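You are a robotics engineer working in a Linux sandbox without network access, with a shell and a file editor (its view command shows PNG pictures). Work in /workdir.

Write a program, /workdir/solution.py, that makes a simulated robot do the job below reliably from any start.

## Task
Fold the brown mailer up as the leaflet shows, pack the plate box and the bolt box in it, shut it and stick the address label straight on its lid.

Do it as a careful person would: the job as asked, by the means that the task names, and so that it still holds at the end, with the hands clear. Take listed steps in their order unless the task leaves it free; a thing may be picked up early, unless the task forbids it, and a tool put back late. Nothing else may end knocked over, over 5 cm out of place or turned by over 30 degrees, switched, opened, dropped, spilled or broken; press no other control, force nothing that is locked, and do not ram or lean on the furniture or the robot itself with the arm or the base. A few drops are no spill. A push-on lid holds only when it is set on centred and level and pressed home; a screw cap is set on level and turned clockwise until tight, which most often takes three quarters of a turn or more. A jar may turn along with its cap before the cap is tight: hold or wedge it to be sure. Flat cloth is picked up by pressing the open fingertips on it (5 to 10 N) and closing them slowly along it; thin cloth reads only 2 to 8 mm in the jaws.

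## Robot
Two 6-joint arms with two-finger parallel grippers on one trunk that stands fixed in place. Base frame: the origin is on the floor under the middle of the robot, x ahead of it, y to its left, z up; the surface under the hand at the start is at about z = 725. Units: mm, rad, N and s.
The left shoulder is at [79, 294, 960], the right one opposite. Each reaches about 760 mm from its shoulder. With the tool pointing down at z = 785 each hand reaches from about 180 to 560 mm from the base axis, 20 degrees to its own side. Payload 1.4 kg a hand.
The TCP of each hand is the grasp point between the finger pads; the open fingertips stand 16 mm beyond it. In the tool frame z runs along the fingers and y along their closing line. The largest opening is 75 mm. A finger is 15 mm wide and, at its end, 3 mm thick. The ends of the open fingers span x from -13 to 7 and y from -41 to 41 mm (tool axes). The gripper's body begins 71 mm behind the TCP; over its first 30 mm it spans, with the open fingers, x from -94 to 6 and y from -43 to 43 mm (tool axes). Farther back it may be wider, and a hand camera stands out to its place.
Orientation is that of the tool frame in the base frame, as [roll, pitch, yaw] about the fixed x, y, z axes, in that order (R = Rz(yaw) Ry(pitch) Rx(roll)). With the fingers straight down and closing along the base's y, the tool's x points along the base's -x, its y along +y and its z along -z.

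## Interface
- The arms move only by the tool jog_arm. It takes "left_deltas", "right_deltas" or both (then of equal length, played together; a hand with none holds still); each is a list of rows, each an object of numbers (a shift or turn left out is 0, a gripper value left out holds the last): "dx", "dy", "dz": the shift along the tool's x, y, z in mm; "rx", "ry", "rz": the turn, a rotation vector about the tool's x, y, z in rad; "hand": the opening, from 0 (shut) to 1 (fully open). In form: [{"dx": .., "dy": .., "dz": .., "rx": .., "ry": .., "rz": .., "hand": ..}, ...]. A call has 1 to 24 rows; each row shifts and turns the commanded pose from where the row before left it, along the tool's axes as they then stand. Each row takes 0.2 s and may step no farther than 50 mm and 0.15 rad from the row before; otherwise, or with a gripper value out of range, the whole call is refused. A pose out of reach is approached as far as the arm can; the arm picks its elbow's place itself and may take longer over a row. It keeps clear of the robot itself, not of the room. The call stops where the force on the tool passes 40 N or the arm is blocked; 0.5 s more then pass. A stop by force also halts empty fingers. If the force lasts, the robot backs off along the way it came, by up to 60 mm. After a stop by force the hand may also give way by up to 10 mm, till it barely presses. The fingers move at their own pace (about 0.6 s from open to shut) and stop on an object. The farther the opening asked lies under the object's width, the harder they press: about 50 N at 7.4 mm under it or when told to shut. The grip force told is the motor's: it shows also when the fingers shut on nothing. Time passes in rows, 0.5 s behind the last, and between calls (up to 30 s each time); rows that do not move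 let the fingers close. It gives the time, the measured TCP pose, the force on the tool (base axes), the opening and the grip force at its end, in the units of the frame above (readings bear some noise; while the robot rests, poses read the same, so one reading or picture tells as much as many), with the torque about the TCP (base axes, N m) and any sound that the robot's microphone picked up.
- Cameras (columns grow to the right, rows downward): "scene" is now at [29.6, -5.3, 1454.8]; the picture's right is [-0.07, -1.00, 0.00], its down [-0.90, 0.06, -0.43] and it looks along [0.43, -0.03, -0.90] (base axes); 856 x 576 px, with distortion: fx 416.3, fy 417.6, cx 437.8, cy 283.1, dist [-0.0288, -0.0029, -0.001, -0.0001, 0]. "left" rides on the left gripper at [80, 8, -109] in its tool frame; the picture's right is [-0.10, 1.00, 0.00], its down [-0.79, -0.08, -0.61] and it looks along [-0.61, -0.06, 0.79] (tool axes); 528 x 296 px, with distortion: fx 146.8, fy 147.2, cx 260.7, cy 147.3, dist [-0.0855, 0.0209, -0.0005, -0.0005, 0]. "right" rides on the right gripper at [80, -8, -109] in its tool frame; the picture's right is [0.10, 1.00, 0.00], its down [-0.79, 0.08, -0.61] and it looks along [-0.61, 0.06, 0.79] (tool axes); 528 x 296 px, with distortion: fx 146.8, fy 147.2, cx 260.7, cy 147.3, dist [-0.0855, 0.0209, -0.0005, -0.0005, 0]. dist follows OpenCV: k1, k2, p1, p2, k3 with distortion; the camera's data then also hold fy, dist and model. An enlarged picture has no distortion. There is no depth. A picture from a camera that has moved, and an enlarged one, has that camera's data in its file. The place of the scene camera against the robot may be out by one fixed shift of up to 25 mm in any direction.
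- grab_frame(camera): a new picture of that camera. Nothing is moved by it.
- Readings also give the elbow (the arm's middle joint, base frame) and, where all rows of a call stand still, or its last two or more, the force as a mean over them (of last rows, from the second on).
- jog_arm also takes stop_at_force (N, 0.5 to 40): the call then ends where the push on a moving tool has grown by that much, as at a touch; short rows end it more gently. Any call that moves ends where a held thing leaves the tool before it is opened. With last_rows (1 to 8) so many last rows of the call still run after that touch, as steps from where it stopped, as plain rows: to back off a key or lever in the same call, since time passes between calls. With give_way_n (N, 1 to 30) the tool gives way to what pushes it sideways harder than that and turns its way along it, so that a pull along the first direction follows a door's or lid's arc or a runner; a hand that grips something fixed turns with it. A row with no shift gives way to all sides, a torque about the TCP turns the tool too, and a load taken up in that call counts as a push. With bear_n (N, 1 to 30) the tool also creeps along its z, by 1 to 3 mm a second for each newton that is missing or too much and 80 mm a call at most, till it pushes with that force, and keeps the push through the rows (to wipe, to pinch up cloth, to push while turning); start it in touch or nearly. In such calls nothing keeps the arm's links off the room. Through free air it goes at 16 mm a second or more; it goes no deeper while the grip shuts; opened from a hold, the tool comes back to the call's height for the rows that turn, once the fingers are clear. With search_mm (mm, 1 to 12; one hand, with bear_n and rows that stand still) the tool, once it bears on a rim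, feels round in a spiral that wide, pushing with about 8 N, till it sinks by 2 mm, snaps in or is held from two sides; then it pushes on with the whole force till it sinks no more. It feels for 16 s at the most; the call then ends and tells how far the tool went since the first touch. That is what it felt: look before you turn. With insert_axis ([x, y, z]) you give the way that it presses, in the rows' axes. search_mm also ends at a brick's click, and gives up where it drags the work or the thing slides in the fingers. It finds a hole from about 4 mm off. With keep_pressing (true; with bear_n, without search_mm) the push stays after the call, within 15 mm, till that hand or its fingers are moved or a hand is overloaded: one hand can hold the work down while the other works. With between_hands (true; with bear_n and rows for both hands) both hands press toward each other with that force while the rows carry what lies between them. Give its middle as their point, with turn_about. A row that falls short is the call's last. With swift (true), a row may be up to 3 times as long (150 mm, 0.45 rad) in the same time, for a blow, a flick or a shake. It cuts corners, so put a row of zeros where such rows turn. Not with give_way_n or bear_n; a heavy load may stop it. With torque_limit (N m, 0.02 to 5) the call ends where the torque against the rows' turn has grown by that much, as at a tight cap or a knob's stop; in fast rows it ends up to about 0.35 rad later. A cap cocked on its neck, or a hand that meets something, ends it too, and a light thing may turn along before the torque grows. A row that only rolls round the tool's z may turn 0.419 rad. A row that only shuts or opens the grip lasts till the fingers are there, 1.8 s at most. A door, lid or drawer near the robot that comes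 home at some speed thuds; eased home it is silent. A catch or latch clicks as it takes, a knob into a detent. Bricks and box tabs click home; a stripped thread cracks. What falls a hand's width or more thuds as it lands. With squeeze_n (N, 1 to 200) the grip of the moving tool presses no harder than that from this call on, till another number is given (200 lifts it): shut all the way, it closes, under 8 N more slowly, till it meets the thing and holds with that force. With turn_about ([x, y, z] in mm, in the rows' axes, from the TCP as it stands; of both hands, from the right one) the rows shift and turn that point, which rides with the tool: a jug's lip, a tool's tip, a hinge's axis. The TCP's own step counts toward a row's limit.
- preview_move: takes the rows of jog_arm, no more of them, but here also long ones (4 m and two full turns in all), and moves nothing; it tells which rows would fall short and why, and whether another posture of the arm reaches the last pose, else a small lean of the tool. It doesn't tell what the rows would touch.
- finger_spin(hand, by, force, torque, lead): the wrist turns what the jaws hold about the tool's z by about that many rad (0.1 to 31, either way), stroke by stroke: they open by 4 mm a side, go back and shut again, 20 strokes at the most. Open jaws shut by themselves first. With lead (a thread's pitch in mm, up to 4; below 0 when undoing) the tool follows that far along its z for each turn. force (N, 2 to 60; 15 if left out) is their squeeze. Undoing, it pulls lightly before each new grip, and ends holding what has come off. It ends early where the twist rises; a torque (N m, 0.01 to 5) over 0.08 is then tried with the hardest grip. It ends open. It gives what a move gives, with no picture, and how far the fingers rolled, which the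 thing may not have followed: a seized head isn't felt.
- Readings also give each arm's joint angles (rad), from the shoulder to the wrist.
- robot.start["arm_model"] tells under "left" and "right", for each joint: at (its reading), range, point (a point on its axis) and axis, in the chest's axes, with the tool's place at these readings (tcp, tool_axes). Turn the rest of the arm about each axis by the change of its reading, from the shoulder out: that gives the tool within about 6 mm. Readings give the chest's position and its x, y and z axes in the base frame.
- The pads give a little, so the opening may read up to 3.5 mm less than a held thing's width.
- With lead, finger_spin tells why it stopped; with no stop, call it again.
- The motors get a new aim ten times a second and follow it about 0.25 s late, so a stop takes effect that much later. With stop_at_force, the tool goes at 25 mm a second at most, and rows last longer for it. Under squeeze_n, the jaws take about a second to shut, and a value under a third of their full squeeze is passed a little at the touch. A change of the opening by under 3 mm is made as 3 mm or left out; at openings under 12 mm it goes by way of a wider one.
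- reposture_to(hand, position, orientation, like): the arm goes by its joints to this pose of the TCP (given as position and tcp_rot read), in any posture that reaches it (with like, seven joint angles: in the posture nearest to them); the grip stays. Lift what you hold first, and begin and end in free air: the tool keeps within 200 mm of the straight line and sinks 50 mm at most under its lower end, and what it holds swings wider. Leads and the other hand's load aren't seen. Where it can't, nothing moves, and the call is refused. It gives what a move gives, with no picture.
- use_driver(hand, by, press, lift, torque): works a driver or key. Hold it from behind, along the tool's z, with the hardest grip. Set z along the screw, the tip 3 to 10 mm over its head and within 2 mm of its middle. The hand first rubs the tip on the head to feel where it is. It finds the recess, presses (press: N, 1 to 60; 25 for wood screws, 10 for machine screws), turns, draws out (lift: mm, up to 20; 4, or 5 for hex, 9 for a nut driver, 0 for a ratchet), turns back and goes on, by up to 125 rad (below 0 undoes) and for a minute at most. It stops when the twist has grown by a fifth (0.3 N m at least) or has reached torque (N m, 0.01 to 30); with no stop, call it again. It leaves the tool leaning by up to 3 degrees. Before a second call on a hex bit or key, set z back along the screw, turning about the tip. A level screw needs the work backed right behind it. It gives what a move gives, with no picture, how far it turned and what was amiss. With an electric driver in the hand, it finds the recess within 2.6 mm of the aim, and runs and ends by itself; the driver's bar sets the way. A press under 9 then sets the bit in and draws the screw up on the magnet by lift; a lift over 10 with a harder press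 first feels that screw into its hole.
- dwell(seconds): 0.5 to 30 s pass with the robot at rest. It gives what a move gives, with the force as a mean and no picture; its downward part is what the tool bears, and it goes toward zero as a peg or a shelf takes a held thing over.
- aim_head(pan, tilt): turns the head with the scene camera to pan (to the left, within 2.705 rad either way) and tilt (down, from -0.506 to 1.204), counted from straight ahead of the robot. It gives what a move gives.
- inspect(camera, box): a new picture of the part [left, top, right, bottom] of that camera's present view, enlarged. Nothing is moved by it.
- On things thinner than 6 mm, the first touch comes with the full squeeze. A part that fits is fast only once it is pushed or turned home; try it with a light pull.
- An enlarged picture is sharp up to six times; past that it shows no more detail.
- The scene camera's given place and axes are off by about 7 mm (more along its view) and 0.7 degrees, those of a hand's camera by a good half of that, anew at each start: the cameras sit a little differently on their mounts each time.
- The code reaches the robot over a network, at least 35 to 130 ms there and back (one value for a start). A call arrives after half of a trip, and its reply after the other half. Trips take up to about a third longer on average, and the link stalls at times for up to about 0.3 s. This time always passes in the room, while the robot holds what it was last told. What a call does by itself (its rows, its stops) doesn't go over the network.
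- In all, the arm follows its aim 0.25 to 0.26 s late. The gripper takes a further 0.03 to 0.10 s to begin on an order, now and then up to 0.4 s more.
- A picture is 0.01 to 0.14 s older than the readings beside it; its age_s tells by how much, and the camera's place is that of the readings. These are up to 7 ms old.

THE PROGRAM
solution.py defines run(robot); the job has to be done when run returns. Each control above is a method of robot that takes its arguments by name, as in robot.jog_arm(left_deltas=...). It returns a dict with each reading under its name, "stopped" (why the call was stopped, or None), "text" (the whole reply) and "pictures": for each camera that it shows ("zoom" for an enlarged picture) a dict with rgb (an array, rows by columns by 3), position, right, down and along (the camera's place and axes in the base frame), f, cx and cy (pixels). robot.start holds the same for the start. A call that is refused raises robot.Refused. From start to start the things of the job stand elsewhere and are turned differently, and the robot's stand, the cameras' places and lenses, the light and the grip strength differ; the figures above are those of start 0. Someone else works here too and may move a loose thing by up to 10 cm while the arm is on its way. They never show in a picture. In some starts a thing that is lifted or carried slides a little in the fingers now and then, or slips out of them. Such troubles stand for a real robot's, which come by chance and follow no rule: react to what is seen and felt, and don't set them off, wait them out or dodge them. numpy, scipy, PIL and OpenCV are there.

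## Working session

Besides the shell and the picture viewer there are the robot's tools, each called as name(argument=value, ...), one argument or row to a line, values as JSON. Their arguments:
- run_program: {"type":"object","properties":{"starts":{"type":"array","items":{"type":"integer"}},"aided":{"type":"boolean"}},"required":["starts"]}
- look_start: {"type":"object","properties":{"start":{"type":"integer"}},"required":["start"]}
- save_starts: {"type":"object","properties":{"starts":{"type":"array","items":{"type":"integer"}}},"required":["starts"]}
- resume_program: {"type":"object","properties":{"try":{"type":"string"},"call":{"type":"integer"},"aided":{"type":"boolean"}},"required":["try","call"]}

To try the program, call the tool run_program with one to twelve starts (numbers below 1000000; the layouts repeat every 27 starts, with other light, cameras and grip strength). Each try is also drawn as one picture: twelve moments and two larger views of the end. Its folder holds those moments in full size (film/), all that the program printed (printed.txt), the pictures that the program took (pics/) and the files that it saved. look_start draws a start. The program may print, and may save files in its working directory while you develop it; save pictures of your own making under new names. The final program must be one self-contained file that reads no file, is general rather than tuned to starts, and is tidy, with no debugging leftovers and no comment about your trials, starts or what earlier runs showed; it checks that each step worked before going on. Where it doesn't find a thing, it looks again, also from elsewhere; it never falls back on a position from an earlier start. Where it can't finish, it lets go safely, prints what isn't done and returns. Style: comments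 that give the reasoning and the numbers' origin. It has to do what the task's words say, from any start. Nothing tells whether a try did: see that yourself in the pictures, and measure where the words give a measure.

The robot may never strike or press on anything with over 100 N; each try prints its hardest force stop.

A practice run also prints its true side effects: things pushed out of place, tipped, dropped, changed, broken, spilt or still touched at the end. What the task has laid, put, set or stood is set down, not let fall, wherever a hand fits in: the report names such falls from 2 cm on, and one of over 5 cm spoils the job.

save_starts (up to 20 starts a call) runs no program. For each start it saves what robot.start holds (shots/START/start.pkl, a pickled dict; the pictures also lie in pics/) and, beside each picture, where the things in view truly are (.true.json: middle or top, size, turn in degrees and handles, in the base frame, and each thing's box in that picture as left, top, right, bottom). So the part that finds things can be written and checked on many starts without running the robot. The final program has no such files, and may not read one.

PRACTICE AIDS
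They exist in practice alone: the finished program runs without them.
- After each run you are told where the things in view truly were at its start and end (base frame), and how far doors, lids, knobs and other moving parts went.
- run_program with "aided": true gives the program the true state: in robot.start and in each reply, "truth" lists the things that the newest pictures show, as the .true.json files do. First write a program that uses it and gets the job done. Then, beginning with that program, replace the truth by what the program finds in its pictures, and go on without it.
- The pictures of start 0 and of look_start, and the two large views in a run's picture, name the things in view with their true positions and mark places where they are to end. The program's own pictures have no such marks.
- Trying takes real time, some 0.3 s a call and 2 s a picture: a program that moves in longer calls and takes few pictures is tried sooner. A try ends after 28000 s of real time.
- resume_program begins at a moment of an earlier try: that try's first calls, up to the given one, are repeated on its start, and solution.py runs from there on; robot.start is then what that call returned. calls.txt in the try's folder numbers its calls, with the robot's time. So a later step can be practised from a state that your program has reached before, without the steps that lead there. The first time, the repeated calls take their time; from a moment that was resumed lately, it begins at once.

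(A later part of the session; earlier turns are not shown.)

```bash
cd /workdir && cat src/g_moves.py
```

```text
# ---------------------------------------------------------------- the folds, as aims in the mailer's frame
#
# A crease keeps about 0.58 of the angle that it is held at for some seconds, so all flaps are overfolded.
# The long creases yield at about 0.33 N m, the wings' at 0.15 and the ears' at 0.05; the forces follow
# from that. Each class has `work`, the aims by hand that decide where the mailer may lie for it.

AWAY = vec(0, 1, 0)


def mirrored(hand, x, y, z, azimuth, tilt, camera, opening=0, force=0):
    """An aim that is given for the left hand, or its mirror image for the right one."""
    if hand == "right":
        x, azimuth, camera = -x, 180 - azimuth, 180 - camera
    return Aim((x, y, z), pointing(azimuth, tilt, camera), opening, -force * UP)


class Pry:
    """Raises a flat flap: one fingertip stands just inside its crease, the other squeezes its cut edge, and
    the hand rolls about the first. The slight roll at the start sets the outer fingertip on the table."""

    def __init__(self, hand, hinge, length, side, lean):
        self.hand, self.hinge, self.length, self.wide = hand, hinge, length, min(length + 18, OPEN)
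        self.R = hinge.astride(90 - 2.3, side, lean)
        self.inside = max(9, 66 - length)
        self.stand = Aim(hinge.at(0, -self.inside, -CARD / 2), self.R, self.wide, at=self.inner(self.wide))
        self.work = {hand: [Aim(self.stand.point, hinge.astride(88 + roll, side, lean), self.wide, -21 * UP, self.stand.at)
                            for roll in (0, 15, 30, 44)]}

    def inner(self, opening):
        return fingertip(self.R, -self.hinge.flat, opening)


class FrontFold:
    """One finger goes under the pried front wall and pushes it over; the other stays ahead of the wall."""

    def __init__(self, hand, first=0, over=142):
        self.hand, side, hinge = hand, vec(-SIDE[hand], 0, 0), crease("front", {}, x=SIDE[hand] * 70)

        def finger(point, attack, force=None):
            R = hinge.astride(attack, side, 38)
            return Aim(point, R, 40, force, fingertip(R, hinge.flat, 40))
        # At about 140 degrees the ears meet the side flaps.
        self.arc = [finger(hinge.at(a, np.interp(a, (20, 60), (52, 45)), np.interp(a, (20, 60), (12, 2.5))), np.interp(a, (50, 130), (60, 90)),
                           np.interp(a, (25, 50), (2, 6)) * hinge.normal(a)) for a in np.linspace(max(first, 32), over, 16)]
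        self.entry = [finger(hinge.at(0, r, -z), 60) for r, z in ((76, 50), (76, 36), (72, 8), (52, 8))]
        if first > 32:
            self.entry = [self.arc[0].moved(out * hinge.along(first) - 10 * hinge.normal(first)) for out in (55, 0)]
        self.out = [finger(hinge.at(a, r, 6), 75) for a, r in ((120, 45), (100, 45), (78, 45), (80, 100))]
        self.work = {hand: self.entry + self.arc[1::2], OTHER[hand]: [mirrored(OTHER[hand], -35, 25, CARD, 120, 12, -90, 62, 22)]}
        self.shapes = [{"front": a} for a in (90, 120, over)]


class BackFold:
    """A pried wing, lightly pinched, is the handle by which lid and back wall are swung over."""

    def __init__(self, hand, over=142):
        self.hand, self.over = hand, over
        self.pry = Pry(hand, crease(f"{hand} wing", {}, y=202), 54.5, AWAY, 42)
        self.entry = [self.grip(0, 0, 50, 76, 30), self.grip(0, 0, 50, 68, 4), self.grip(0, 0, 50, 24, 4)]
        self.first, self.second = self.arc(3, 20, 84), self.arc(46, 84, over)
        # The other hand must be able to stand on the base, and then on its side flap.
        self.work = {hand: self.entry + self.first[::3] + self.second[::-3],
                     OTHER[hand]: [mirrored(OTHER[hand], *stand, 62, 26) for stand in ((0, -25, CARD, 90, 12, -90), (-148, -19, CARD, 0, 24, 0))]}

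    def grip(self, angle, force=0.0, opening=0, radius=22, under=None):
        # The wing bends and turns in the pinch on the way, which keeps the wrist within its range.
        lean, bend = np.interp(angle, (0, 20, 85, 125), (26, 20, -25, -42)), np.interp(angle, (0, 70, 142), (27, 24, -12))
        wall, wing = crease("back", {}), crease(f"{self.hand} wing", {"back": angle}, y=192)
        R = wing.astride(bend, wall.along(angle), lean)
        point = wing.at(bend, radius, 2) if under is None else wing.at(0, radius, -under)
        return Aim(point, R, opening, force * wall.normal(angle), fingertip(R, -wing.normal(bend), opening))

    def arc(self, start, loaded, end):
        return [self.grip(a, np.interp(a, (start, loaded), (0.3, 2.6))) for a in np.linspace(start, end, int((end - start) / 8) + 1)]


class SideRoll:
    """One finger lifts the pried side and bends its inner wall over; then the other finger backs the outer
    wall, and the hand shuts on both. Last, the palm presses the tabs into their slots."""

    def __init__(self, hand, first=0, bent=0):
        """`first` and `bent` are the angles that outer and inner wall have kept from an earlier go."""
        self.hand, self.root = hand, crease(f"{hand} outer", {}, y=29)
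        self.entry = [self.finger(self.root.at(0, r, -z), 48, 0) for r, z in ((150, 40), (141, 6), (120, 6))]
        self.lift = [self.pushing(up, max(np.interp(up, (0, 25), (24, 40)), bent + 4), 50, 1.8, OPEN if first > 15 else np.interp(up, (35, 75), (0, OPEN)), 51, np.interp(up, (0, 35), (12, 1)))
                     for up in np.linspace(max(first, 4), 84, 12)]
        self.bend = [self.pushing(87, over, attack, 3, OPEN, lean=lean) for over, attack, lean in ((46, 52, 33), (58, 57, 38), (70, 62, 43), (82, 66, 48)) if over > bent + 4]
        self.close = [self.closing(over) for over in (88, 100, 110, 120, 130, 142, 155, 168) if over > min(bent, 115)]
        if bent > 80:
            # A push on so bent an inner wall would bend it on, not raise the outer one.
            R = self.root.astride(62, AWAY, 48)
            self.lift = [Aim(self.root.at(up, 48, 2), R, OPEN, 3.5 * self.root.normal(up), fingertip(R, self.root.flat)) for up in np.linspace(min(first, 80), 88, 8)]
        if first > 15:
            self.entry = [self.lift[0].moved(15 * self.root.flat - back * self.lift[0].R[:, 2]) for back in (50, 0)]
        shut = Aim(self.root.at(90, 17, -3.2), self.close[-1].R, 0, at=self.close[-1].at * (1, 0, 1))
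        self.palm = shut.tcp + shut.R @ PALM
        rolled = [Aim(self.palm, self.attitude(roll), 20, -24 * UP, PALM) for roll in (0, 22)]
        self.work = {hand: self.entry + (self.lift + self.bend + self.close)[::2] + rolled}
        self.stand = {OTHER[hand]: [mirrored(OTHER[hand], -59, -25, CARD, 90, 12, -90, 62, 22)]}
        # The back ear lies under the lid's wing, which leaves the hand about one way to fold it.
        self.ear = {hand: [mirrored(hand, -149, 68, 25, 0, 52, -84), mirrored(hand, -64, 48, 25, 49, 52, -35)]}

    def attitude(self, roll):
        return self.root.astride(90 + roll, AWAY, 48)

    def shape(self, up, over):
        """The side's creases with its outer wall at `up` and its inner wall bent by `over` against that."""
        top = np.interp(over, (0, 40, 125, 180), (0, 10, 10, 60))
        return {f"{self.hand} outer": up, f"{self.hand} top": top, f"{self.hand} inner": over - top}

    def finger(self, point, attack, opening, force=None, lean=30):
        R = self.root.astride(attack, AWAY, lean)
        return Aim(point, R, opening, force, fingertip(R, self.root.normal(attack), opening))

    def on_wall(self, up, over, radius, behind=1.0):
        return outside(self.shape(up, over), f"{self.hand} inner", SIDE[self.hand] * (177.4 + radius), 29, behind)

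    def pushing(self, up, over, attack, force, opening, radius=50, behind=1.0, lean=30):
        point, normal = self.on_wall(up, over, radius, behind)
        return self.finger(point, attack, opening, force * normal, lean)

    def closing(self, over):
        """The outer fingertip on the outer wall, with the inner one where it bends the inner wall to `over`."""
        attack, point = np.interp(over, (90, 135, 160), (66, 84, 90)), self.on_wall(88, over, np.interp(over, (85, 140), (51, 43)))[0]
        opening = ((self.root.at(88, 42, CARD / 2) - point) @ self.root.flat) / sin(attack) - 1
        inner = self.finger(point, attack, opening, lean=48)
        at = fingertip(inner.R, self.root.flat, opening)
        return Aim(inner.tcp + inner.R @ at, inner.R, opening, np.interp(over, (110, 170), (-4, 0)) * UP, at)


def front_grip():
    """The right hand's pinch on the front wall. It leans far outwards, clear of lid and wings."""
    hinge = crease("front", {}, x=45)
    return Aim(hinge.at(90, 36), hinge.astride(90, vec(-1, 0, 0), 42), 24)


class WingFold:
    """The wing is pinched and turned about its crease; a push would fold the lid as well."""

    def __init__(self, hand, angles, over=146):
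        self.hand, self.over, self.first = hand, over, angles[f"{hand} wing"]
        self.hinge = crease(f"{hand} wing", angles, y=205)
        self.work = {hand: [self.grip(self.first, 40, 55), self.grip(88, 36, 55)] + [self.grip(a) for a in np.linspace(self.first, over, 6)]}

    def grip(self, angle, opening=0, back=0):
        R = self.hinge.astride(angle, -UP, 45) @ yawed(180)
        return Aim(self.hinge.at(angle, 35) - back * R[:, 2], R, opening)


class TuckFold:
    """The tuck's crease is as stiff as the lid's, so a push would fold the lid instead. The left hand
    pinches the tuck and turns it, while it leans on the lid the other way; then it sets the lid upright."""

    def __init__(self, angles, over=122, back=-45):
        self.angles, lid, first = angles, angles["lid"], angles["tuck"]
        self.entry = [self.grip(lid, first, 0, 50, 78), self.grip(lid, first, 0, 50)]
        self.arc = [self.grip(np.interp(a, (first, over), (lid, back)), a, np.interp(a, (first, first + 40), (0, 5))) for a in np.linspace(first, over, 14)]
        self.forward = [self.grip(a, over + back - a, force) for a, force in zip(np.linspace(back, 6, 6), (4, 2, 0, -1, -2, -2))]
        self.out = [self.grip(-2, 70)] + [self.grip(-2, 70, 0, 50)] * 3 + [self.grip(-2, 70, 0, 50, 78)]
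        self.work = {"left": self.entry + self.arc[1::3] + self.forward[1::2] + self.out[-1:]}

    def grip(self, lid, tuck, force=0.0, opening=0, radius=24):
        hinge = crease("tuck", {**self.angles, "lid": lid}, x=-10)
        aim = Aim(hinge.at(tuck, radius), hinge.astride(tuck, vec(1, 0, 0), 40), opening)
        # Equal and opposite moments at both creases are one force through the lid's middle.
        middle = hinge.at(0, -59)
        return Aim(middle, aim.R, opening, -force * hinge.raised, (middle - aim.tcp) @ aim.R)


class LidFold:
    """One fingertip of the left hand bends the tuck under and the other comes behind the lid. So held, the lid
    is carried down till the tuck is behind the front wall. Then the hand rolls onto the finger on the lid,
    which lets the tuck out, and presses. Only the tuck's spring against the front wall keeps the lid shut,
    so the tuck is bent little farther than the 102 degrees that it takes to pass that wall."""

    BENT, ROLL, RADIUS, SIDEWAYS = 118, 30, 36, vec(1, 0, 0)

    def __init__(self, angles):
        self.angles, lid, first = angles, angles["lid"], min(angles["tuck"], 100)
        self.entry = self.bending(lid, first, 20, 0, 30)
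        self.bend = [self.bending(np.interp(a, (first, self.BENT), (lid, 8)), a, np.interp(a, (100, self.BENT), (20, 0)), np.interp(a, (first, first + 25), (1, 5)))
                     for a in np.linspace(first, self.BENT, 9)]
        self.carry = [self.carrying(a) for a in np.linspace(10, 72, 15)]
        self.roll = [self.pressing(72, aslant, opening) for aslant, opening in ((33, 42), (39, 46), (48, 52), (60, 58), (72, 62))]
        self.press = [self.pressing(a, a, 62) for a in (76, 81, 86, 90)]
        self.work = {"left": [self.entry] + self.bend[::4] + self.carry[::4] + self.roll[::2] + self.press[-1:]}

    def fold(self, lid):
        return crease("tuck", {**self.angles, "lid": lid}, x=5)

    def bending(self, lid, tuck, gap, force, behind=CARD / 2):
        hinge, aslant = self.fold(lid), np.interp(tuck, (70, self.BENT - 10), (5, self.ROLL))
        point, R = hinge.at(tuck, self.RADIUS, behind), hinge.astride(-aslant, self.SIDEWAYS, 45)
        opening = min(((point - hinge.point) @ hinge.raised + CARD / 2 + gap) / cos(aslant) - 2, OPEN)
        return Aim(point, R, opening, force * unit(hinge.at(0, -118) - point), fingertip(R, hinge.raised, opening))

    def carrying(self, lid):
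        # Bearing down shuts the lid, which takes 3.6 N there, and keeps the box from sliding.
        down = np.interp(lid, (20, 60), (6.5, 4.2))
        return self.bending(lid, self.BENT, 0, 0).moved(0, force=-down * UP - max(3.6 - down * sin(lid), 0) / cos(lid) * AWAY)

    def pressing(self, lid, aslant, opening, force=5.5):
        hinge = self.fold(lid)
        R = hinge.astride(-aslant, self.SIDEWAYS, 45)
        return Aim(hinge.at(0, -self.RADIUS, CARD / 2), R, opening, -force * UP, fingertip(R, -hinge.normal(-aslant), opening))


def box_grip(name, lean, end, along):
    """A grip across the box, in its own axes, with the fingertips 5 mm above its underside."""
    R = yawed(end) @ axes(vec(sin(lean), 0, -cos(lean)), vec(1, 0, 0))
    return Aim((along, 0, 5 - SIZES[name][2] / 2), R, SIZES[name][1] + 22, at=fingertip(R, UP) * (1, 0, 1))


def lowering(name):
    """The box's places on its way into the mailer. The fingers are too thick to stand between a box and a
    wall, so the first box goes to the back wall tilted."""
    x, tilt, ys = {"plate box": (-12, 22, (0, 8, 16, 31, 31)), "bolt box": (15, 0, (-14, -22, -23, -18, -18))}[name]
    floor = CARD + SIZES[name][1] / 2 * sin(tilt) + SIZES[name][2] / 2 * cos(tilt)
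    return [Block((x, y, floor + up), turn(vec(np.radians(tilt), 0, 0)), SIZES[name]) for y, up in zip(ys, (80, 40, 20, 3, -1.5))]
```

```bash
cd /workdir && cat src/n_place.py
```

```text
    # ------------------------------------------------------------ holding the card down

    def holder(self, hand, panel, cost, work=(), shapes=()):
        """The best way for `hand` to stand with both fingertips on the rectangle `panel` (mailer frame), and
        its score. It keeps clear of the other hand's aims `work` and of the card as it is and in all `shapes`.
        `cost` rates a spot in mm."""
        rig, (x0, x1, y0, y1), z = self.rig, panel, CARD
        options = []
        for stance, tilt, azimuth in itertools.product((62,), (0, 12, 24, 36), range(0, 360, 30)):
            for camera in (azimuth, azimuth + 180) if tilt else (azimuth,):
                R = pointing(azimuth, tilt, camera)
                dx, dy = np.abs(R[:2, 1]) * stance / 2 + 8
                if x1 - x0 > 2 * dx and y1 - y0 > 2 * dy:
                    options += [Aim((x, y, z), R, stance) for x in np.arange(x0 + dx, x1 - dx, 15)
                                for y in np.linspace(y0 + dy, y1 - dy, 5)]
        price = np.array([0.1 * cost(*a.point[:2]) + 0.35 * np.degrees(np.arccos(-a.R[2, 2])) for a in options])
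        tcp, R = stack(options)
        margin = np.minimum(rig.margin(hand, self.mailer(tcp), self.mailer.R @ R), (self.mailer(tcp)[:, 0] - self.edge - 25) / 100)
        other, work = rig.arms[OTHER[hand]], [a.placed(self.mailer) for a in work] + [rig.aims[OTHER[hand]]]
        poses = [pose for a in work for pose in ((a.tcp, a.R), other.true(*other.command(a)))]
        balls = arm_balls(other, *map(np.array, zip(*poses)), max(a.opening or 0 for a in work))
        worker = cKDTree(balls[0].reshape(-1, 3)), np.tile(balls[1], len(poses))
        cards = np.vstack([card_points({**self.angles, **shape}) for shape in ({}, *shapes)])
        tree = cKDTree(np.vstack([self.mailer(cards[cards[:, 2] > z + 7]), *self.things.values()]))
        best = -1e9, None, 0, 0
        for i in sorted(np.flatnonzero(margin > 0.15), key=lambda i: price[i]):
            if 20 - price[i] < best[0]:
                break
            aim = options[i].placed(self.mailer)
            centres, radii = rig.balls(hand, aim, aim.opening)
            pressed = rig.arms[hand].command(aim.moved(0, force=-26 * UP))
            if rig.margin(hand, *pressed) < 0.08:
                continue
            distance, nearest = worker[0].query([centres, arm_balls(rig.arms[hand], *pressed, aim.opening)[0]], 12)
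            between = ((distance - worker[1][nearest]).min((0, 2)) - radii).min() - 3
            free = (tree.query([centres, centres + 25 * UP])[0] - radii).min() - 5
            score = sum(min(room, 20) / 2 + 5 * min(room - 7, 0) for room in (between, free)) - price[i]
            if score > best[0]:
                best = score, options[i], free, between
        if best[1]:
            self.note(f"holder {hand} free {best[2]:.0f} apart {best[3]:.0f} at {best[1].point} z {best[1].R[:, 2] * 10} x {best[1].R[:, 0] * 10}")
        return best[:2]

    def hold(self, hand, *wishes, force=26):
        """Holds the card down; the wishes are those of `holder`."""
        stand = self.holder(hand, *wishes)[1]
        if stand is None:
            raise Blocked("no place to hold the card down")
        self.approach(hand, stand.moved(25 * UP))
        self.rig.press(hand, stand.placed(self.mailer), force)
        self.holding = hand

    def let_go(self, hand, rise=30):
        aim, self.holding = self.rig.aims[hand], None if self.holding == hand else self.holding
        self.rig.go({hand: [aim.moved(0), aim.moved(rise * UP)]}, step=15)

    # ------------------------------------------------------------ placing the mailer

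    def space(self, frames):
        """How far (mm) the card would be from other things, and its base from the table's edge, at each frame."""
        outline = card_points(self.angles)[::5, None]
        distance = self.obstacles(card=False).query(frames(outline), distance_upper_bound=60)[0].min(0)
        corners = frames(np.array(list(itertools.product(BASE[:2], BASE[2:], [0])))[:, None])
        return np.minimum(np.minimum(distance, 60), corners[..., 0].min(0) - self.edge + 15)

    def rate(self, frames, work):
        """The room (mm; 100 for a radian from the arms' limits) that `work` would have with the mailer at each frame."""
        rig, card, room = self.rig, cKDTree(card_points(self.angles)), self.space(frames) + 5
        # To brush a box that is yet to be packed does no harm, so the boxes count as 6 mm lower.
        things = cKDTree(np.vstack([cloud - 6 * UP * ("box" in name) for name, cloud in self.things.items()]))
        for hand in HANDS:
            arm = rig.arms[hand]
            if hand not in work and not self.side_closed('left'):
                # It will have to hold the base down, which it can to 620 mm from its first joint.
                room = np.minimum(room, (620 - np.linalg.norm((frames(50 * SIDE[hand], 0, 0) - arm.foot)[:, :2], axis=1)) / 2)
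            for step in work.get(hand, ()):
                live = np.flatnonzero(room > -15)
                aim = step.placed(frames[live])
                centres, radii = arm_balls(arm, aim.tcp, aim.R, step.opening)
                rooms = [room[live], 100 * rig.margin(hand, aim.tcp, aim.R), 100 * rig.margin(hand, *arm.command(aim)) + 4,
                         (things.query(centres, distance_upper_bound=80)[0] - radii).min(1),
                         (card.query(frames[live].local(np.swapaxes(centres[:, -LINKS:], 0, 1)), distance_upper_bound=80)[0].T - radii[-LINKS:]).min(1) + 10]
                if step.tcp[2] < 25 and step.force[2] < -5:
                    rooms.append(aim.tcp[:, 0] - self.edge - 25)
                room[live] = np.min(rooms, 0)
        return room

    def worth(self, frames, work):
        """The room for `work`, where more than 20 mm add little and less than 10 count threefold."""
        return np.interp(self.rate(frames, work), (-100, 10, 20, 35), (-320, 10, 20, 26))

    def best_place(self, work):
        """The best frame for `work` that is not needlessly far away: its score, its worth and the frame."""
        grid = np.meshgrid(range(340, 520, 15), range(-180, 290, 20), range(-130, -45, 8))
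        x, y, yaw = np.reshape(grid, (3, -1))
        places = Frame(np.c_[x, y, 0 * x + self.table], yaw)
        worth, free = self.worth(places, together(work, self.handle())), self.space(places) > 6
        way = 0.03 * np.linalg.norm(places.origin - self.mailer.origin, axis=1) + 0.08 * np.abs(wrap(yaw - self.mailer.yaw))
        # Places that are cut off by other things are a last resort.
        regions = ndimage.label(free.reshape(grid[0].shape), np.ones((3, 3, 3)))[0].ravel()
        scores = worth - way - 25 * (regions != regions[np.where(free, way, np.inf).argmin()])
        return scores.max(), worth[scores.argmax()], places[scores.argmax()]

    def arrange(self, *works):
        """Moves the mailer, if need be, to where one of the `works` has room, and gives that work's number."""
        goal = None
        self.sight([name for name in SIZES if name in self.things])
        for count in range(7):
            here = np.array([self.worth(self.mailer[None], work)[0] for work in works])
            if here.max() < 14 and goal is None:
                _, best, goal = max(map(self.best_place, works), key=lambda option: option[0])
            if goal is None or here.max() > min(best - 4, 14) - 2 * count:
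                break
            self.note(f"arrange from {self.mailer.origin[:2]} {self.mailer.yaw:.0f} worth {here} to {goal.origin[:2]} {goal.yaw:.0f} worth {best:.0f}")
            try:
                (self.drag if self.handle() else self.slide)(self.route(goal))
            except Blocked as reason:
                self.note(f"BLOCKED arrange: {reason}")
                self.recover()
            self.review(place=(10, 4))
        self.note(f"arranged {self.mailer.origin[:2]} {self.mailer.yaw:.0f} worth {here}")
        if here.max() < -15:
            raise Blocked("there is no room")
        return int(here.argmax())

    def handle(self):
        """The pinch on a wall by which the box can be dragged, as work; none if it has to be slid."""
        if self.holding and self.rig.aims[self.holding].opening < 10:
            return {self.holding: [self.rig.aims[self.holding].placed(self.mailer.inverse())]}
        return {"right": [front_grip()]} if all(map(self.side_closed, HANDS)) and self.bent("lid") < 45 else {}

    def bent(self, *creases):
        return sum(self.angles.get(name, 0.0) for name in creases)

    def side_closed(self, hand):
        return self.bent(f"{hand} outer") > 78 and self.bent(f"{hand} outer", f"{hand} top", f"{hand} inner") > 250

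    def route(self, goal):
        """Frames that lead the mailer to `goal` past the other things. It may turn either way round."""
        start, best = self.mailer, (np.inf,)
        shifts = np.array(list(itertools.product(range(-120, 121, 15), range(-120, 121, 15), [0])), float)
        links = (np.linalg.norm(shifts[:, None] - shifts, axis=-1) / 10) ** 2
        spin = wrap(goal.yaw - start.yaw)
        for angle in [spin] + [spin - 360 * np.sign(spin)] * int(abs(spin) > 90):
            parts = np.linspace(0, 1, int(max(abs(angle) / 10, np.linalg.norm(goal.origin - start.origin) / 25)) + 3)
            stations = [Frame(start.origin + (goal.origin - start.origin) * t + shifts, np.full(len(shifts), start.yaw + angle * t)) for t in parts]
            costs = [np.maximum(20 - self.space(f), 0) ** 2 + np.maximum(f.origin[:, 0] - 530, 0) ** 2 / 10 + 4 for f in stations]
            costs[0] = costs[-1] = np.where(shifts.any(1), np.inf, 0)
            chain, cost = cheapest_chain(costs, links)
            best = min(best, (cost, [f[i] for f, i in zip(stations, chain)]), key=lambda b: b[0])
        self.note(f"route cost {best[0]:.0f} space {min(self.space(f[None])[0] for f in best[1]):.0f}")
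        return best[1]

    def footholds(self, hand, stroke):
        """The best ways for a shut fingertip to stand on level card while the mailer goes through the frames
        `stroke`. For each its room (mm), its spot in the mailer's frame, and its aims as one array."""
        rig, poses, spots = self.rig, panel_poses(self.angles), []
        for name, (R, t) in poses.items():
            low, high = SAMPLES[name].min(0) + 22, SAMPLES[name].max(0) - 22
            if abs(R[2, 2]) > cos(4) and (low < high)[:2].all() and "wing" not in name:
                spots += [R @ vec(x, y, 0) + t + CARD / 2 * UP for x in (low[0], high[0]) for y in (low[1], high[1])]
        cards, things, options = card_points(self.angles), self.obstacles(card=False), []
        ways = [(0, 0), (90, 0), (0, 15), (0, 30)] + [(SIDE[hand] * a, t) for a in (45, 90) for t in (15, 30)]
        for spot in spots:
            raised, best = cKDTree(np.vstack([cards[cards[:, 2] > spot[2] + 7], 999 * UP])), (-np.inf,)
            for (azimuth, tilt), camera in itertools.product(ways, (0, 180)):
                R = pointing(azimuth, tilt, azimuth + camera)
                aim = Aim(stroke(spot), np.tile(R, (len(stroke.yaw), 1, 1)), 0)
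                room = min(100 * rig.margin(hand, aim.tcp, aim.R).min(), aim.point[:, 0].min() - self.edge - 15, 25)
                if room - tilt / 6 > max(best[0], 0):
                    pulling = rig.arms[hand].command(aim.moved(0, force=7 * unit(np.gradient(aim.point, axis=0)) - 13 * UP))
                    centres, radii = rig.balls(hand, aim, 0)
                    free = np.minimum(things.query(centres)[0], raised.query(stroke.local(np.swapaxes(centres, 0, 1)))[0].T)
                    room = min(room, (free - radii).min(), 100 * rig.margin(hand, *pulling).min())
                    best = max(best, (room - tilt / 6, spot, aim), key=lambda b: b[0])
            options += [best] * int(best[0] > 2)
        return options

    def slide(self, frames):
        """Draws the mailer along `frames`, or the first of them, by a fingertip of each hand. One hand could
        not turn it, since the card rubs on the table as far out as its panels reach."""
        rig, pair = self.rig, None
        self.release()
        self.park()
        for count in (12, 8, 5, 3, 2):
            stroke = Frame([f.origin for f in frames[:count]], [f.yaw for f in frames[:count]])
            worth = lambda left, right: min(left[0], right[0], 15) + min(np.linalg.norm(left[1] - right[1]), 280) / 8
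            pairs = sorted(itertools.product(*[self.footholds(h, stroke) for h in HANDS]), key=lambda p: -worth(*p))
            between = lambda left, right: gap(rig.balls("left", left[2], 0), rig.balls("right", right[2], 0)).min()
            pair = next((p for p in pairs[:150] if worth(*p) > 24 and between(*p) > 45), None)
            if pair:
                break
        else:
            raise Blocked("the mailer is out of reach")
        self.note(f"slide {len(stroke.yaw)} of {len(frames)} worth {worth(*pair):.0f}", *[f"{p[0]:.0f} {p[1][:2]} {p[2].R[0, :, 2] * 10}" for p in pair])
        ways = {hand: [Aim(point, aim.R[0], 0) for point in aim.point] for hand, (_, _, aim) in zip(HANDS, pair)}
        self.travel("left", ways["left"][0].moved(25 * UP))
        self.approach("right", ways["right"][0].moved(25 * UP).placed(self.mailer.inverse()))
        try:
            self.draw(ways, 13)
        finally:
            self.mailer = min(frames[:count], key=lambda f: sum(np.linalg.norm(f(p[1]) - rig.tip(h)) for h, p in zip(HANDS, pair)))
        self.park()

    def draw(self, ways, force=11):
        """Stands each hand of {hand: aims} on its first aim, and draws what lies under it along the others."""
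        rig = self.rig
        for hand, way in ways.items():
            rig.press(hand, way[0], force)
        # The friction on the table, about 0.35, bends the soft arms back by 6 mm a newton. It is fed forward,
        # and what they still lag adds to the pull, up to what the fingertips' own friction can give.
        def pull(hand, way):
            wanted = 0.35 * force * way / (np.linalg.norm(way) + 2) + bias[hand]
            return wanted * min(0.62 * force / (np.linalg.norm(wanted) + 1e-9), 1)
        bias, last = {hand: np.zeros(3) for hand in ways}, len(ways["left"]) - 1
        lag = lambda hand, k: (ways[hand][k].point - rig.tip(hand, ways[hand][k].at)) * (1 - UP)
        for k in [*range(1, last), last, last, last]:
            ahead = {hand: lag(hand, k) for hand in ways}
            if k == last and max(map(np.linalg.norm, ahead.values())) < 3:
                break
            rig.go({hand: ways[hand][k].moved(0, force=pull(hand, way) - force * UP) for hand, way in ahead.items()}, step=12)
            for hand in ways:
                bias[hand] = 0.8 * bias[hand] + 0.1 * lag(hand, k) * (not self.dry)
        self.note("slid", *[f"miss {lag(h, -1)} bias {bias[h]}" for h in ways])
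        # Bent arms would shoot the load on as they lift.
        rest = {hand: rig.here(hand, way[0].at).moved(0, 0) for hand, way in ways.items()}
        rig.go({hand: [aim.moved(0, force=-force * UP), aim, aim.moved(30 * UP)] for hand, aim in rest.items()}, step=15)

    def drag(self, frames):
        """Moves the box along `frames` by the wall that a hand holds."""
        self.park()
        self.hold_front()
        rig, hand = self.rig, self.holding
        held = rig.aims[hand]
        grip = rig.here(hand, held.at).moved(0, held.opening, -3 * UP).placed(self.mailer.inverse())
        rig.go({hand: [grip.placed(frame) for frame in frames]}, step=15, swing=0.06)
        rig.go({hand: rig.aims[hand].moved(0, force=held.force)}, step=8)
        self.mailer = frames[-1]

    # ------------------------------------------------------------ folding

    def play(self, hand, aims, **options):
        """Plays aims given in the mailer's frame. A hand that holds the card down leans against their push."""
        paths = {hand: [a.placed(self.mailer) for a in aims]}
        if self.holding == OTHER[hand]:
            stand = self.rig.aims[self.holding]
            paths[self.holding] = [stand.moved(0, force=stand.force * UP - 0.7 * a.force * (1 - UP))
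                                   for a in paths[hand]]
        self.rig.go(paths, **options)
```

```bash
cd /workdir && cat src/o_fold.py src/s_steps.py
```

```text
    def track(self, hand, aims, stride=2, **options):
        """Plays pushes a few at a time, each time making up for how far the soft arm has fallen short.
        That is done along the push only: friction ties the finger to the card in the other ways."""
        bias = 0.0
        for k in range(0, len(aims), stride):
            part = aims[k:k + stride]
            self.play(hand, [a.moved(bias * unit(a.force), force=a.force) for a in part], **options)
            miss = part[-1].point - self.mailer.local(self.rig.tip(hand, part[-1].at))
            bias = np.clip(bias + 0.7 * miss @ unit(part[-1].force) * (not self.dry), -20, 20)
            self.trace(f"miss {miss} bias {bias:.0f}", hand)

    def pry(self, move):
        """The first hold on the edge is only as deep as the card is thick; once the flap stays up a little,
        the finger takes it again from lower down."""
        rig, hand, hinge, stand, inner, wide = self.rig, move.hand, move.hinge, move.stand, move.inner, move.wide
        push, axis, outwards = -21 * UP, self.mailer.R @ np.cross(hinge.flat, hinge.raised), self.mailer.R @ hinge.flat
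        rolls, shift = [26, 44], 0.0

        def rolled(angle, opening, width, part=1.0):
            # The squeeze draws the inner fingertip towards the crease: pull against that.
            force = part * push - 4 * min(angle / 20, 1) * (opening < wide) * outwards
            return Aim(pivot.point, turn(axis * np.radians(angle)) @ pivot.R, opening, force, inner(width))
        self.travel(hand, stand.moved(25 * UP).placed(self.mailer))
        for _ in range(4):
            self.play(hand, [stand.moved(shift * hinge.flat + 8 * UP)], step=8)
            miss = (stand.point + shift * hinge.flat - self.mailer.local(rig.tip(hand, stand.at))) * (1 - UP)
            both = Aim(stand.tcp + move.R @ inner(0) + shift * hinge.flat + miss, move.R, wide, at=inner(0))
            self.play(hand, [both.moved(3 * UP), both, both.moved(0, force=-10 * UP)], step=8)
            for _ in range(2):
                rig.go({hand: rig.here(hand, inner(0.6 * wide)).moved(0, force=push)}, step=8)
            rig.go({hand: [rig.aims[hand].moved(0, move.length - 12, push)] * 2}, squeeze_n=12)
            # The opening tells how far inside the crease the inner fingertip stands, unless the outer one
            # has stood on the flap and slid along it.
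            width = rig.opening(hand) if not self.dry else move.length + 7
            pivot, inside = rig.here(hand, inner(width)), width - move.length + 1
            shift += 3.5 if inside < -8 else np.clip(inside - move.inside + 2, -5, 2)
            roll = rolls.pop(0) if inside > 3 else 1
            # The jaws may follow only as far as the rising edge comes nearer. Left to shut, they would
            # draw the inner fingertip onto the flap, which would lay it flat again.
            rig.go({hand: [rolled(a, width - (4 if a < 28 else 7.5), width) for a in np.linspace(0, roll, 8)]}, swing=0.06)
            self.trace(f"rolled from {width:.0f}", hand)
            rig.go({hand: [rolled(roll, wide, wide)] * 2}, squeeze_n=200)
            rig.go({hand: [rolled(a, wide, wide, 0.5) for a in np.linspace(roll, 1, 4)]}, swing=0.1)
            self.let_go(hand, 14 if rolls else 45)
            if not rolls:
                return
        self.let_go(hand)

    def start_flap(self, name, moves):
        """Pries the named flap in one of the given ways, while the other hand holds the base."""
        move = moves[self.arrange(*[move.work for move in moves])]
        self.hold(OTHER[move.hand], BASE, lambda x, y: abs(x + 40 * SIDE[move.hand]) + abs(y), move.work[move.hand], force=15)
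        self.pry(move)
        self.let_go(OTHER[move.hand])
        self.angles[name] = 18

    def fold_front(self):
        moves = [FrontFold(hand, self.angles["front"]) for hand in HANDS]
        move = moves[self.arrange(*[move.work for move in moves])]
        hand = move.hand
        self.travel(hand, move.entry[0].placed(self.mailer))
        self.hold(OTHER[hand], BASE, lambda x, y: abs(x + SIDE[hand] * 30) + 2 * y, move.work[hand], move.shapes, force=22)
        self.play(hand, move.entry, step=10)
        self.track(hand, move.arc, step=10)
        self.rig.wait(8)
        self.trace("over", hand)
        self.play(hand, move.out, step=15)
        self.angles["front"] = 81
        self.let_go(OTHER[hand])

    def fold_back(self, move):
        hand, grip = move.hand, move.grip
        self.arrange(move.work)
        self.travel(hand, move.entry[0].placed(self.mailer))
        self.hold(OTHER[hand], BASE, lambda x, y: abs(x) - 2 * y, move.first[::2], [{"back": a} for a in (70, 86)])
        self.play(hand, move.entry, step=10)
        self.play(hand, [grip(0, 0, w, 24, 5) for w in (40, 30, 20, 10, 7)], step=10)
        self.play(hand, [grip(0, 0, 0, 24, 6)] * 3, squeeze_n=12)
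        self.trace("pinched", hand)
        self.track(hand, move.first, step=12)
        self.trace("up", hand)
        # The lid would come down on a hand that stands on the base, so that hand moves to the side flap.
        self.play(hand, [grip(a) for a in (74, 64, 54, 44)], step=20)
        self.let_go(OTHER[hand], 70)
        self.angles["back"] = 44
        self.hold(OTHER[hand], FLAPS[OTHER[hand]], lambda x, y: abs(x), move.second[::2], [{"back": a} for a in (90, 110, 125, move.over)])
        self.track(hand, move.second, step=12)
        self.rig.wait(8)
        self.trace("over", hand)
        self.play(hand, [grip(a) for a in np.linspace(move.over, 82, 7)], step=20)
        self.play(hand, [grip(82).moved(0, 30)] * 2, squeeze_n=200)
        self.play(hand, [grip(82).moved(-60 * grip(82).R[:, 2], 30)], step=15)
        self.angles.update({"back": 81, f"{hand} wing": 5})
        self.let_go(OTHER[hand])

    def pusher(self, hand, stations):
        """Aims for a shut fingertip at each station (point, push, the card's shape there; mailer frame).
        Of all chains of attitudes, it takes the one that keeps best clear of card, things and joint limits."""
        rig, R = self.rig, self.mailer.R @ ATTITUDES
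        other, costs = rig.balls(OTHER[hand]), []
        for k, (point, push, shape) in enumerate(stations):
            tree = cKDTree(np.vstack([self.mailer(card_points(shape)), *self.things.values()]))
            # Neither edge of the triangular finger may pass through the card.
            edges = np.vstack([R @ edge for edge in (vec(0, 0, -1), unit(vec(-1, 0, -1)))])
            crossed = Card(self.mailer, shape).cast(self.mailer(point), edges).min(1).reshape(2, -1).min(0) < 100
            cost = np.where(crossed, np.inf, 0.0)
            # The first station must also be open to a hand that comes in along its fingers.
            for back in (0,) if k else (0, 25, 55):
                tcp = self.mailer(point) - np.einsum("nij,nj->ni", R, leading(ATTITUDES, push)) - back * R[..., 2]
                margin = rig.margin(hand, tcp, R)
                cost += np.where(margin > 0.08, (40 * np.maximum(0.35 - margin, 0)) ** 2, np.inf)
                good = np.isfinite(cost)
                centres, radii = balls = arm_balls(rig.arms[hand], tcp[good], R[good], 0)
                free = np.minimum(tree.query(centres, distance_upper_bound=70)[0], centres[..., 2] - self.table) - radii
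                # The farther a part is from the fingertip, the less sure its place.
                need = np.minimum(0.35 * (np.linalg.norm(centres - self.mailer(point), axis=-1) - 10), 25)
                cost[good] += (np.maximum(need - free, 0) ** 2 * 8 / (np.maximum(need, 0) + 3)).max(1) + np.maximum(45 - gap(balls, other), 0) ** 2
            costs.append(cost)
        chain, total = cheapest_chain(costs, SWING_COST)
        self.note(f"pusher cost {total:.0f}", *[f"{np.degrees(np.arctan2(*R[1::-1, 2])):.0f}/{np.degrees(np.arccos(-R[2, 2])):.0f}/{np.degrees(np.arctan2(*R[1::-1, 0])):.0f}" for R in ATTITUDES[chain]])
        return [Aim(point, R, 0, push, leading(R, push)) for (point, push, _), R in zip(stations, ATTITUDES[chain])]

    def push_flap(self, hand, name, over, rest, spot, force, seconds=5):
        """Pushes the standing flap `name` to the angle `over` by a finger on `spot` (panel, x, y), keeps it
        there till the crease has set, and backs out. It should spring back to `rest`."""
        start = self.angles.get(name, 0)
        way = np.sign(over - start)

        def station(angle, behind, force):
            shape = {**self.angles, name: angle}
            point, normal = outside(shape, *spot, behind if way > 0 else -behind - CARD)
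            return point, way * force * normal, shape
        angles = np.linspace(start + 5 * way, over, int(abs(over - start) / 14) + 2)
        first, *arc = self.pusher(hand, [station(start, 18, 1e-3)] + [station(a, 0, force) for a in angles])
        clear = first.moved(-55 * first.R[:, 2])
        self.approach(hand, clear)
        self.play(hand, [first], step=15)
        self.track(hand, arc, 3, step=12)
        self.rig.wait(seconds)
        self.play(hand, [a.moved(0) for a in arc[::-1]] + [first, clear], step=25)
        self.angles[name] = rest
        self.trace("done", hand)

    def fold_ear(self, hand, wall):
        name, holds = f"{hand} {wall} ear", self.holding
        if not holds:
            self.hold(OTHER[hand], FLAPS[OTHER[hand]], lambda x, y: abs(x), force=20)
        self.push_flap(hand, name, 158, 90, (name, SIDE[hand] * 149, 86 if wall == "back" else -86), 1.0)

    def right_wall(self, hand, wall):
        spot = (f"{hand} wing", SIDE[hand] * 128, 195) if wall == "back" else ("front", SIDE[hand] * 70, -108)
        self.push_flap(hand, wall, 96, 79, spot, 1.0 if wall == "back" else 3.0, 1)

    def flatten_wing(self, hand):
        name = f"{hand} wing"
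        self.push_flap(hand, name, -15, 0, (name, SIDE[hand] * 135, 195), 1.2, 4)

    def close_side(self, hand):
        move = SideRoll(hand, self.bent(f"{hand} outer"), self.bent(f"{hand} top", f"{hand} inner"))
        rig, root = self.rig, move.root
        self.travel(hand, move.entry[0].placed(self.mailer))
        if not self.holding:
            self.hold(OTHER[hand], BASE, lambda x, y: abs(x + 50 * SIDE[hand]) + abs(y), move.work[hand], [move.shape(90, 90)], force=20)
        self.look()
        self.play(hand, move.entry, step=10)
        self.track(hand, move.lift, 4, step=12)
        self.trace("lifted", hand)
        self.track(hand, move.bend, step=10)
        # The inner wall passes the ears only while the outer one stands within 84 to 91 degrees.
        for shift in np.outer((0, 3, -3, 6, -6), root.flat):
            bias = np.zeros(3)
            for aim in move.close[:-3]:
                for _ in range(3):
                    self.play(hand, [aim.moved(bias + shift, force=aim.force)], step=6)
                    miss = aim.point + shift - self.mailer.local(rig.tip(hand, fingertip(aim.R, root.flat, rig.opening(hand))))
                    bias = np.clip(bias + 0.8 * miss * (1, 0, 0.6) * (not self.dry), (-15, 0, -5), (15, 0, 8))
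                    if abs(miss[0]) < 1.6 and miss[2] > -4:
                        break
                if miss[2] < -8:
                    self.trace(f"jam {miss}", hand)
                    break
            else:
                break
        self.play(hand, [a.moved(bias * (1, 0, 0) + shift, force=a.force) for a in move.close[-3:]], step=6)
        self.latch_side(move)

    def latch_side(self, move):
        """Rolling the hand about its palm works as a cam, and brings the tabs over their slots."""
        rig, hand, clicks = self.rig, move.hand, self.rig.clicks
        x, y = self.mailer.local(rig.tip(hand, PALM))[0], move.palm[1]

        def press(roll, force, squeeze, opening=0):
            """The hand sinks as the wall gives, so the force is fed forward from where it has got to."""
            palm = np.clip(self.mailer.local(rig.tip(hand, PALM)), (x, y - 9, 0), (x, y + 5, np.inf))
            aim = Aim(palm, move.attitude(roll), opening, -force * UP, PALM).placed(self.mailer)
            if rig.margin(hand, *rig.arms[hand].command(aim)) > 0.02 or roll < 10:
                rig.go({hand: [aim] * 3}, step=8, swing=0.04, squeeze_n=squeeze)
            return palm[2] - self.mailer.local(rig.tip(hand, PALM))[2]
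        press(0, 8, 35, 13)
        for force, rolls in itertools.product((23, 26), ((7, 11, 15, 19, 22, 25, 28), (3, 13, 23, 28))):
            for part in (0.5, 0.8, 1, 1, 1, 1):
                if rig.clicks > clicks or press(7, part * force, 9) < 2.5 and part == 1:
                    break
            # Outer wall, ears and inner wall read 9 mm or more.
            if rig.opening(hand) < 7.5 and not self.dry:
                raise Blocked("the side wall is not between the fingers")
            for roll in rolls:
                if rig.clicks == clicks:
                    press(roll, force, 16 if len(rolls) > 4 else 25)
        self.trace(f"latch {roll} {force} clicks {rig.clicks - clicks}", hand)
        if rig.clicks == clicks and not self.dry:
            raise Blocked("the tabs do not click")
        press(3, 20, 200, 22)
        self.angles.update({f"{hand} outer": 90, f"{hand} top": 82, f"{hand} inner": 97})
        # The hand stays on the finished wall, to hold the box and to move it.
        self.release()
        press(3, 14, 200, 4)
        press(8, 14, 200, 4)
        self.holding = hand

    def release(self):
        """Takes the hand that holds the mailer off it."""
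        hand = self.holding
        if not hand:
            return
        aim = self.rig.aims[hand]
        if np.array_equal(aim.at, PALM):
            R = self.mailer.R @ SideRoll(hand).attitude(0)
            self.rig.go({hand: [Aim(aim.point, R, 30, force * UP, PALM) for force in [aim.force[2]] * 3 + [0]]}, step=8)
        elif aim.opening == 0:
            self.rig.go({hand: [aim.moved(0)] + [aim.moved(0, 24)] * 2}, step=8)
        self.let_go(hand, 80)
        self.travel(hand, self.home(hand))

    # ------------------------------------------------------------ the steps and their checks

    def recover(self):
        """Opens the hands a little, backs them out along their fingers and upwards, and parks them."""
        for tries_left in (2, 1, 0):
            try:
                for hand in sorted(HANDS, key=lambda h: h == self.holding):
                    here = self.rig.here(hand).moved(0, min(self.rig.opening(hand) + 14, OPEN))
                    ways = [[here.moved(-back * here.R[:, 2]), here.moved(up * UP - back * here.R[:, 2])]
                            for back, up in ((35, 45), (35, 15), (10, 45), (0, 30))]
                    if here.point[2] < self.table + 260 and np.linalg.norm(here.point - self.home(hand).point) > 40:
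                        way = max(ways, key=lambda way: min(self.reach(hand, way), 0.03))
                        self.rig.go({hand: [here] * 3 + way}, step=12, squeeze_n=200)
                self.holding = None
                if self.rig.adrift:
                    for hand in HANDS:
                        self.rig.reset(hand)
                    self.rig.adrift = False
                self.park()
                return
            except Blocked as reason:
                self.note(f"BLOCKED recover: {reason}")
                if not tries_left:
                    raise GiveUp("an arm is stuck") from None

    def review(self, *doubts, place=(6, 2)):
        """Measures the mailer anew, and searches for it if it is not where it was."""
        before = self.mailer, self.angles
        matched = self.look(*doubts, place=place)
        if matched < 0.6:
            self.release()
            self.park()
            options = [(matched, self.mailer, self.angles)]
            for shapes in itertools.product(*[(shapes[0], shapes[len(shapes) // 2], shapes[-1]) for shapes in doubts[:1]]):
                self.mailer, self.angles = before[0], {**before[1], **dict(*shapes)}
                self.mailer = self.search(self.view("scene"))[0]
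                options.append((self.look(*doubts, place=(15, 4)), self.mailer, self.angles))
                if options[-1][0] > 0.7:
                    break
            _, self.mailer, self.angles = max(options, key=lambda option: option[0])

    def ensure(self, what, done, step, *doubts, tries=4):
        """Takes `step` till a look at the mailer shows that it is `done`."""
        for count in range(tries + 1):
            if done():
                return
            if count == tries:
                raise GiveUp(what)
            self.begun(what, count)
            try:
                step()
                self.park()
            except Blocked as reason:
                self.note(f"BLOCKED {what}: {reason}")
                self.trace("blocked", "left")
                self.recover()
            self.review(*doubts)

    def begun(self, what, count):
        pass

    def get_ready(self):
        for seed in (1, 2, 3):
            self.park()
            self.find_mailer()
            self.note_room()
            if self.calibrate(seed):
                self.look()
                self.note_room()
                return
        raise GiveUp("the hands' cameras do not show the mailer")

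    def note_room(self):
        view = self.view("scene")
        self.edge, self.things["leaflet"] = locate_edge(view, self.table), locate_leaflet(view, self.table)
        self.survey(list(SIZES))
        self.park()

    def fold_walls(self):
        within = lambda low, high, *creases: lambda: low <= self.bent(*creases) <= high
        # The inner side walls can be pried only while nothing else stands in the hand's way.
        for hand in HANDS:
            inner = f"{hand} inner"
            pries = [Pry(hand, crease(inner, {}), 61, way * AWAY, lean) for lean in (22, 40) for way in (1, -1)]
            self.ensure(f"the {hand} side does not come off the table", within(11, 70, f"{hand} top", inner),
                        lambda: self.start_flap(inner, pries), sweep(inner, -10, 30))
        pries = [Pry(hand, crease("front", {}, x=SIDE[hand] * 45), 62, vec(-SIDE[hand], 0, 0), 35) for hand in HANDS]
        self.ensure("the front wall does not come off the table", within(11, 110, "front"),
                    lambda: self.start_flap("front", pries), sweep("front", 0, 40))
        self.ensure("the front wall does not stand", within(66, 110, "front"), self.fold_front, sweep("front", 0, 100, 10))
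        moves = [BackFold(hand) for hand in HANDS]
        move = max(moves, key=lambda move: sum(self.best_place(work)[0] for work in (move.pry.work, move.work)))
        wing = f"{move.hand} wing"
        self.ensure("the lid does not come off the table", within(11, 70, wing), lambda: self.start_flap(wing, [move.pry]), sweep(wing, 0, 40))
        self.ensure("the back wall does not stand", within(66, 110, "back"), lambda: self.fold_back(move),
                    sweep("back", 0, 100, 10), sweep(wing, -20, 40), *[sweep(f"{hand} back ear", -40, 20) for hand in HANDS])

    def fold_side(self, hand):
        within = lambda low, high, *creases: lambda: low <= self.bent(*creases) <= high
        move, wing = SideRoll(hand), f"{hand} wing"
        self.arrange(together(move.work, move.ear, self.handle() or move.stand))
        for wall in ("back", "front"):
            ear = f"{hand} {wall} ear"
            self.ensure(f"the {ear} is not folded in", within(72, 115, ear), lambda: self.fold_ear(hand, wall),
                        sweep(ear, -40, 120), sweep(wall, 60, 100, 10), sweep(wing, -20, 60))
        for wall in ("back", "front"):
            self.ensure(f"the {wall} wall has sunk", within(73, 115, wall), lambda: self.right_wall(hand, wall), sweep(wall, 60, 100, 10), sweep(wing, -20, 60))
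        self.ensure(f"the {wing} is in the way", within(-40, 14, wing), lambda: self.flatten_wing(hand), sweep(wing, -20, 60))
        if not self.handle():
            self.release()
        self.ensure(f"the {hand} side wall is not locked", lambda: self.side_closed(hand), lambda: self.close_side(hand),
                    [move.shape(up, over) for up, over in ((0, 20), (25, 40), (50, 40), (50, 70), (50, 100), (70, 140))],
                    *[sweep(wall, 70, 100, 10) for wall in ("back", "front")])

    def pack_boxes(self):
        for name in ("plate box", "bolt box"):
            self.ensure(f"the {name} is not packed", lambda: self.stowed(name), lambda: self.pack(name), tries=5)

    def shut(self):
        """Shuts the box at a place where the label can be laid on it too."""
        for hand in HANDS:
            wing = f"{hand} wing"
            self.ensure(f"the {wing} is not folded in", lambda: 78 <= self.bent(wing) <= 110, lambda: self.fold_wing(hand), sweep(wing, -20, 120))
        shutting = together(TuckFold(self.angles).work, LidFold({**self.angles, "tuck": 68}).work, {"right": [front_grip()]})
        self.arrange(*[together(shutting, grip.work) for grip in self.label_grips()])
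        self.ensure("the tuck is not folded", lambda: self.bent("tuck") > 50, self.fold_tuck, sweep("lid", -30, 30, 10), sweep("tuck", 0, 100))
        self.ensure("the lid is not shut", lambda: self.bent("lid") > 70, self.fold_lid, sweep("lid", 0, 90, 10))
        self.press_lid()

    def press_lid(self):
        self.ensure("the lid does not stay shut", lambda: self.bent("lid") > 86, lambda: self.dab([vec(0, -35, 64)], 11), sweep("lid", 60, 90, 10))

    def label(self):
        self.ensure("the label is not on the lid", self.labelled, self.stick_label, tries=5)
        label, pressed = self.blocks["label"], []
        spots = [self.mailer.local(label(x, y, 0)) for y in (25, 0, -25) for x in (-30, 0, 30)]
        self.ensure("the label is not pressed on", lambda: pressed, lambda: pressed.append(self.dab(spots, 11)), sweep("lid", 70, 90, 10))
        self.press_lid()
        self.survey(["label"])
        # Straight, to a careful eye, is within 5 degrees.
        if abs(wrap(self.blocks["label"].yaw - self.mailer.yaw)) > 5:
            raise GiveUp("the label does not lie straight")
```

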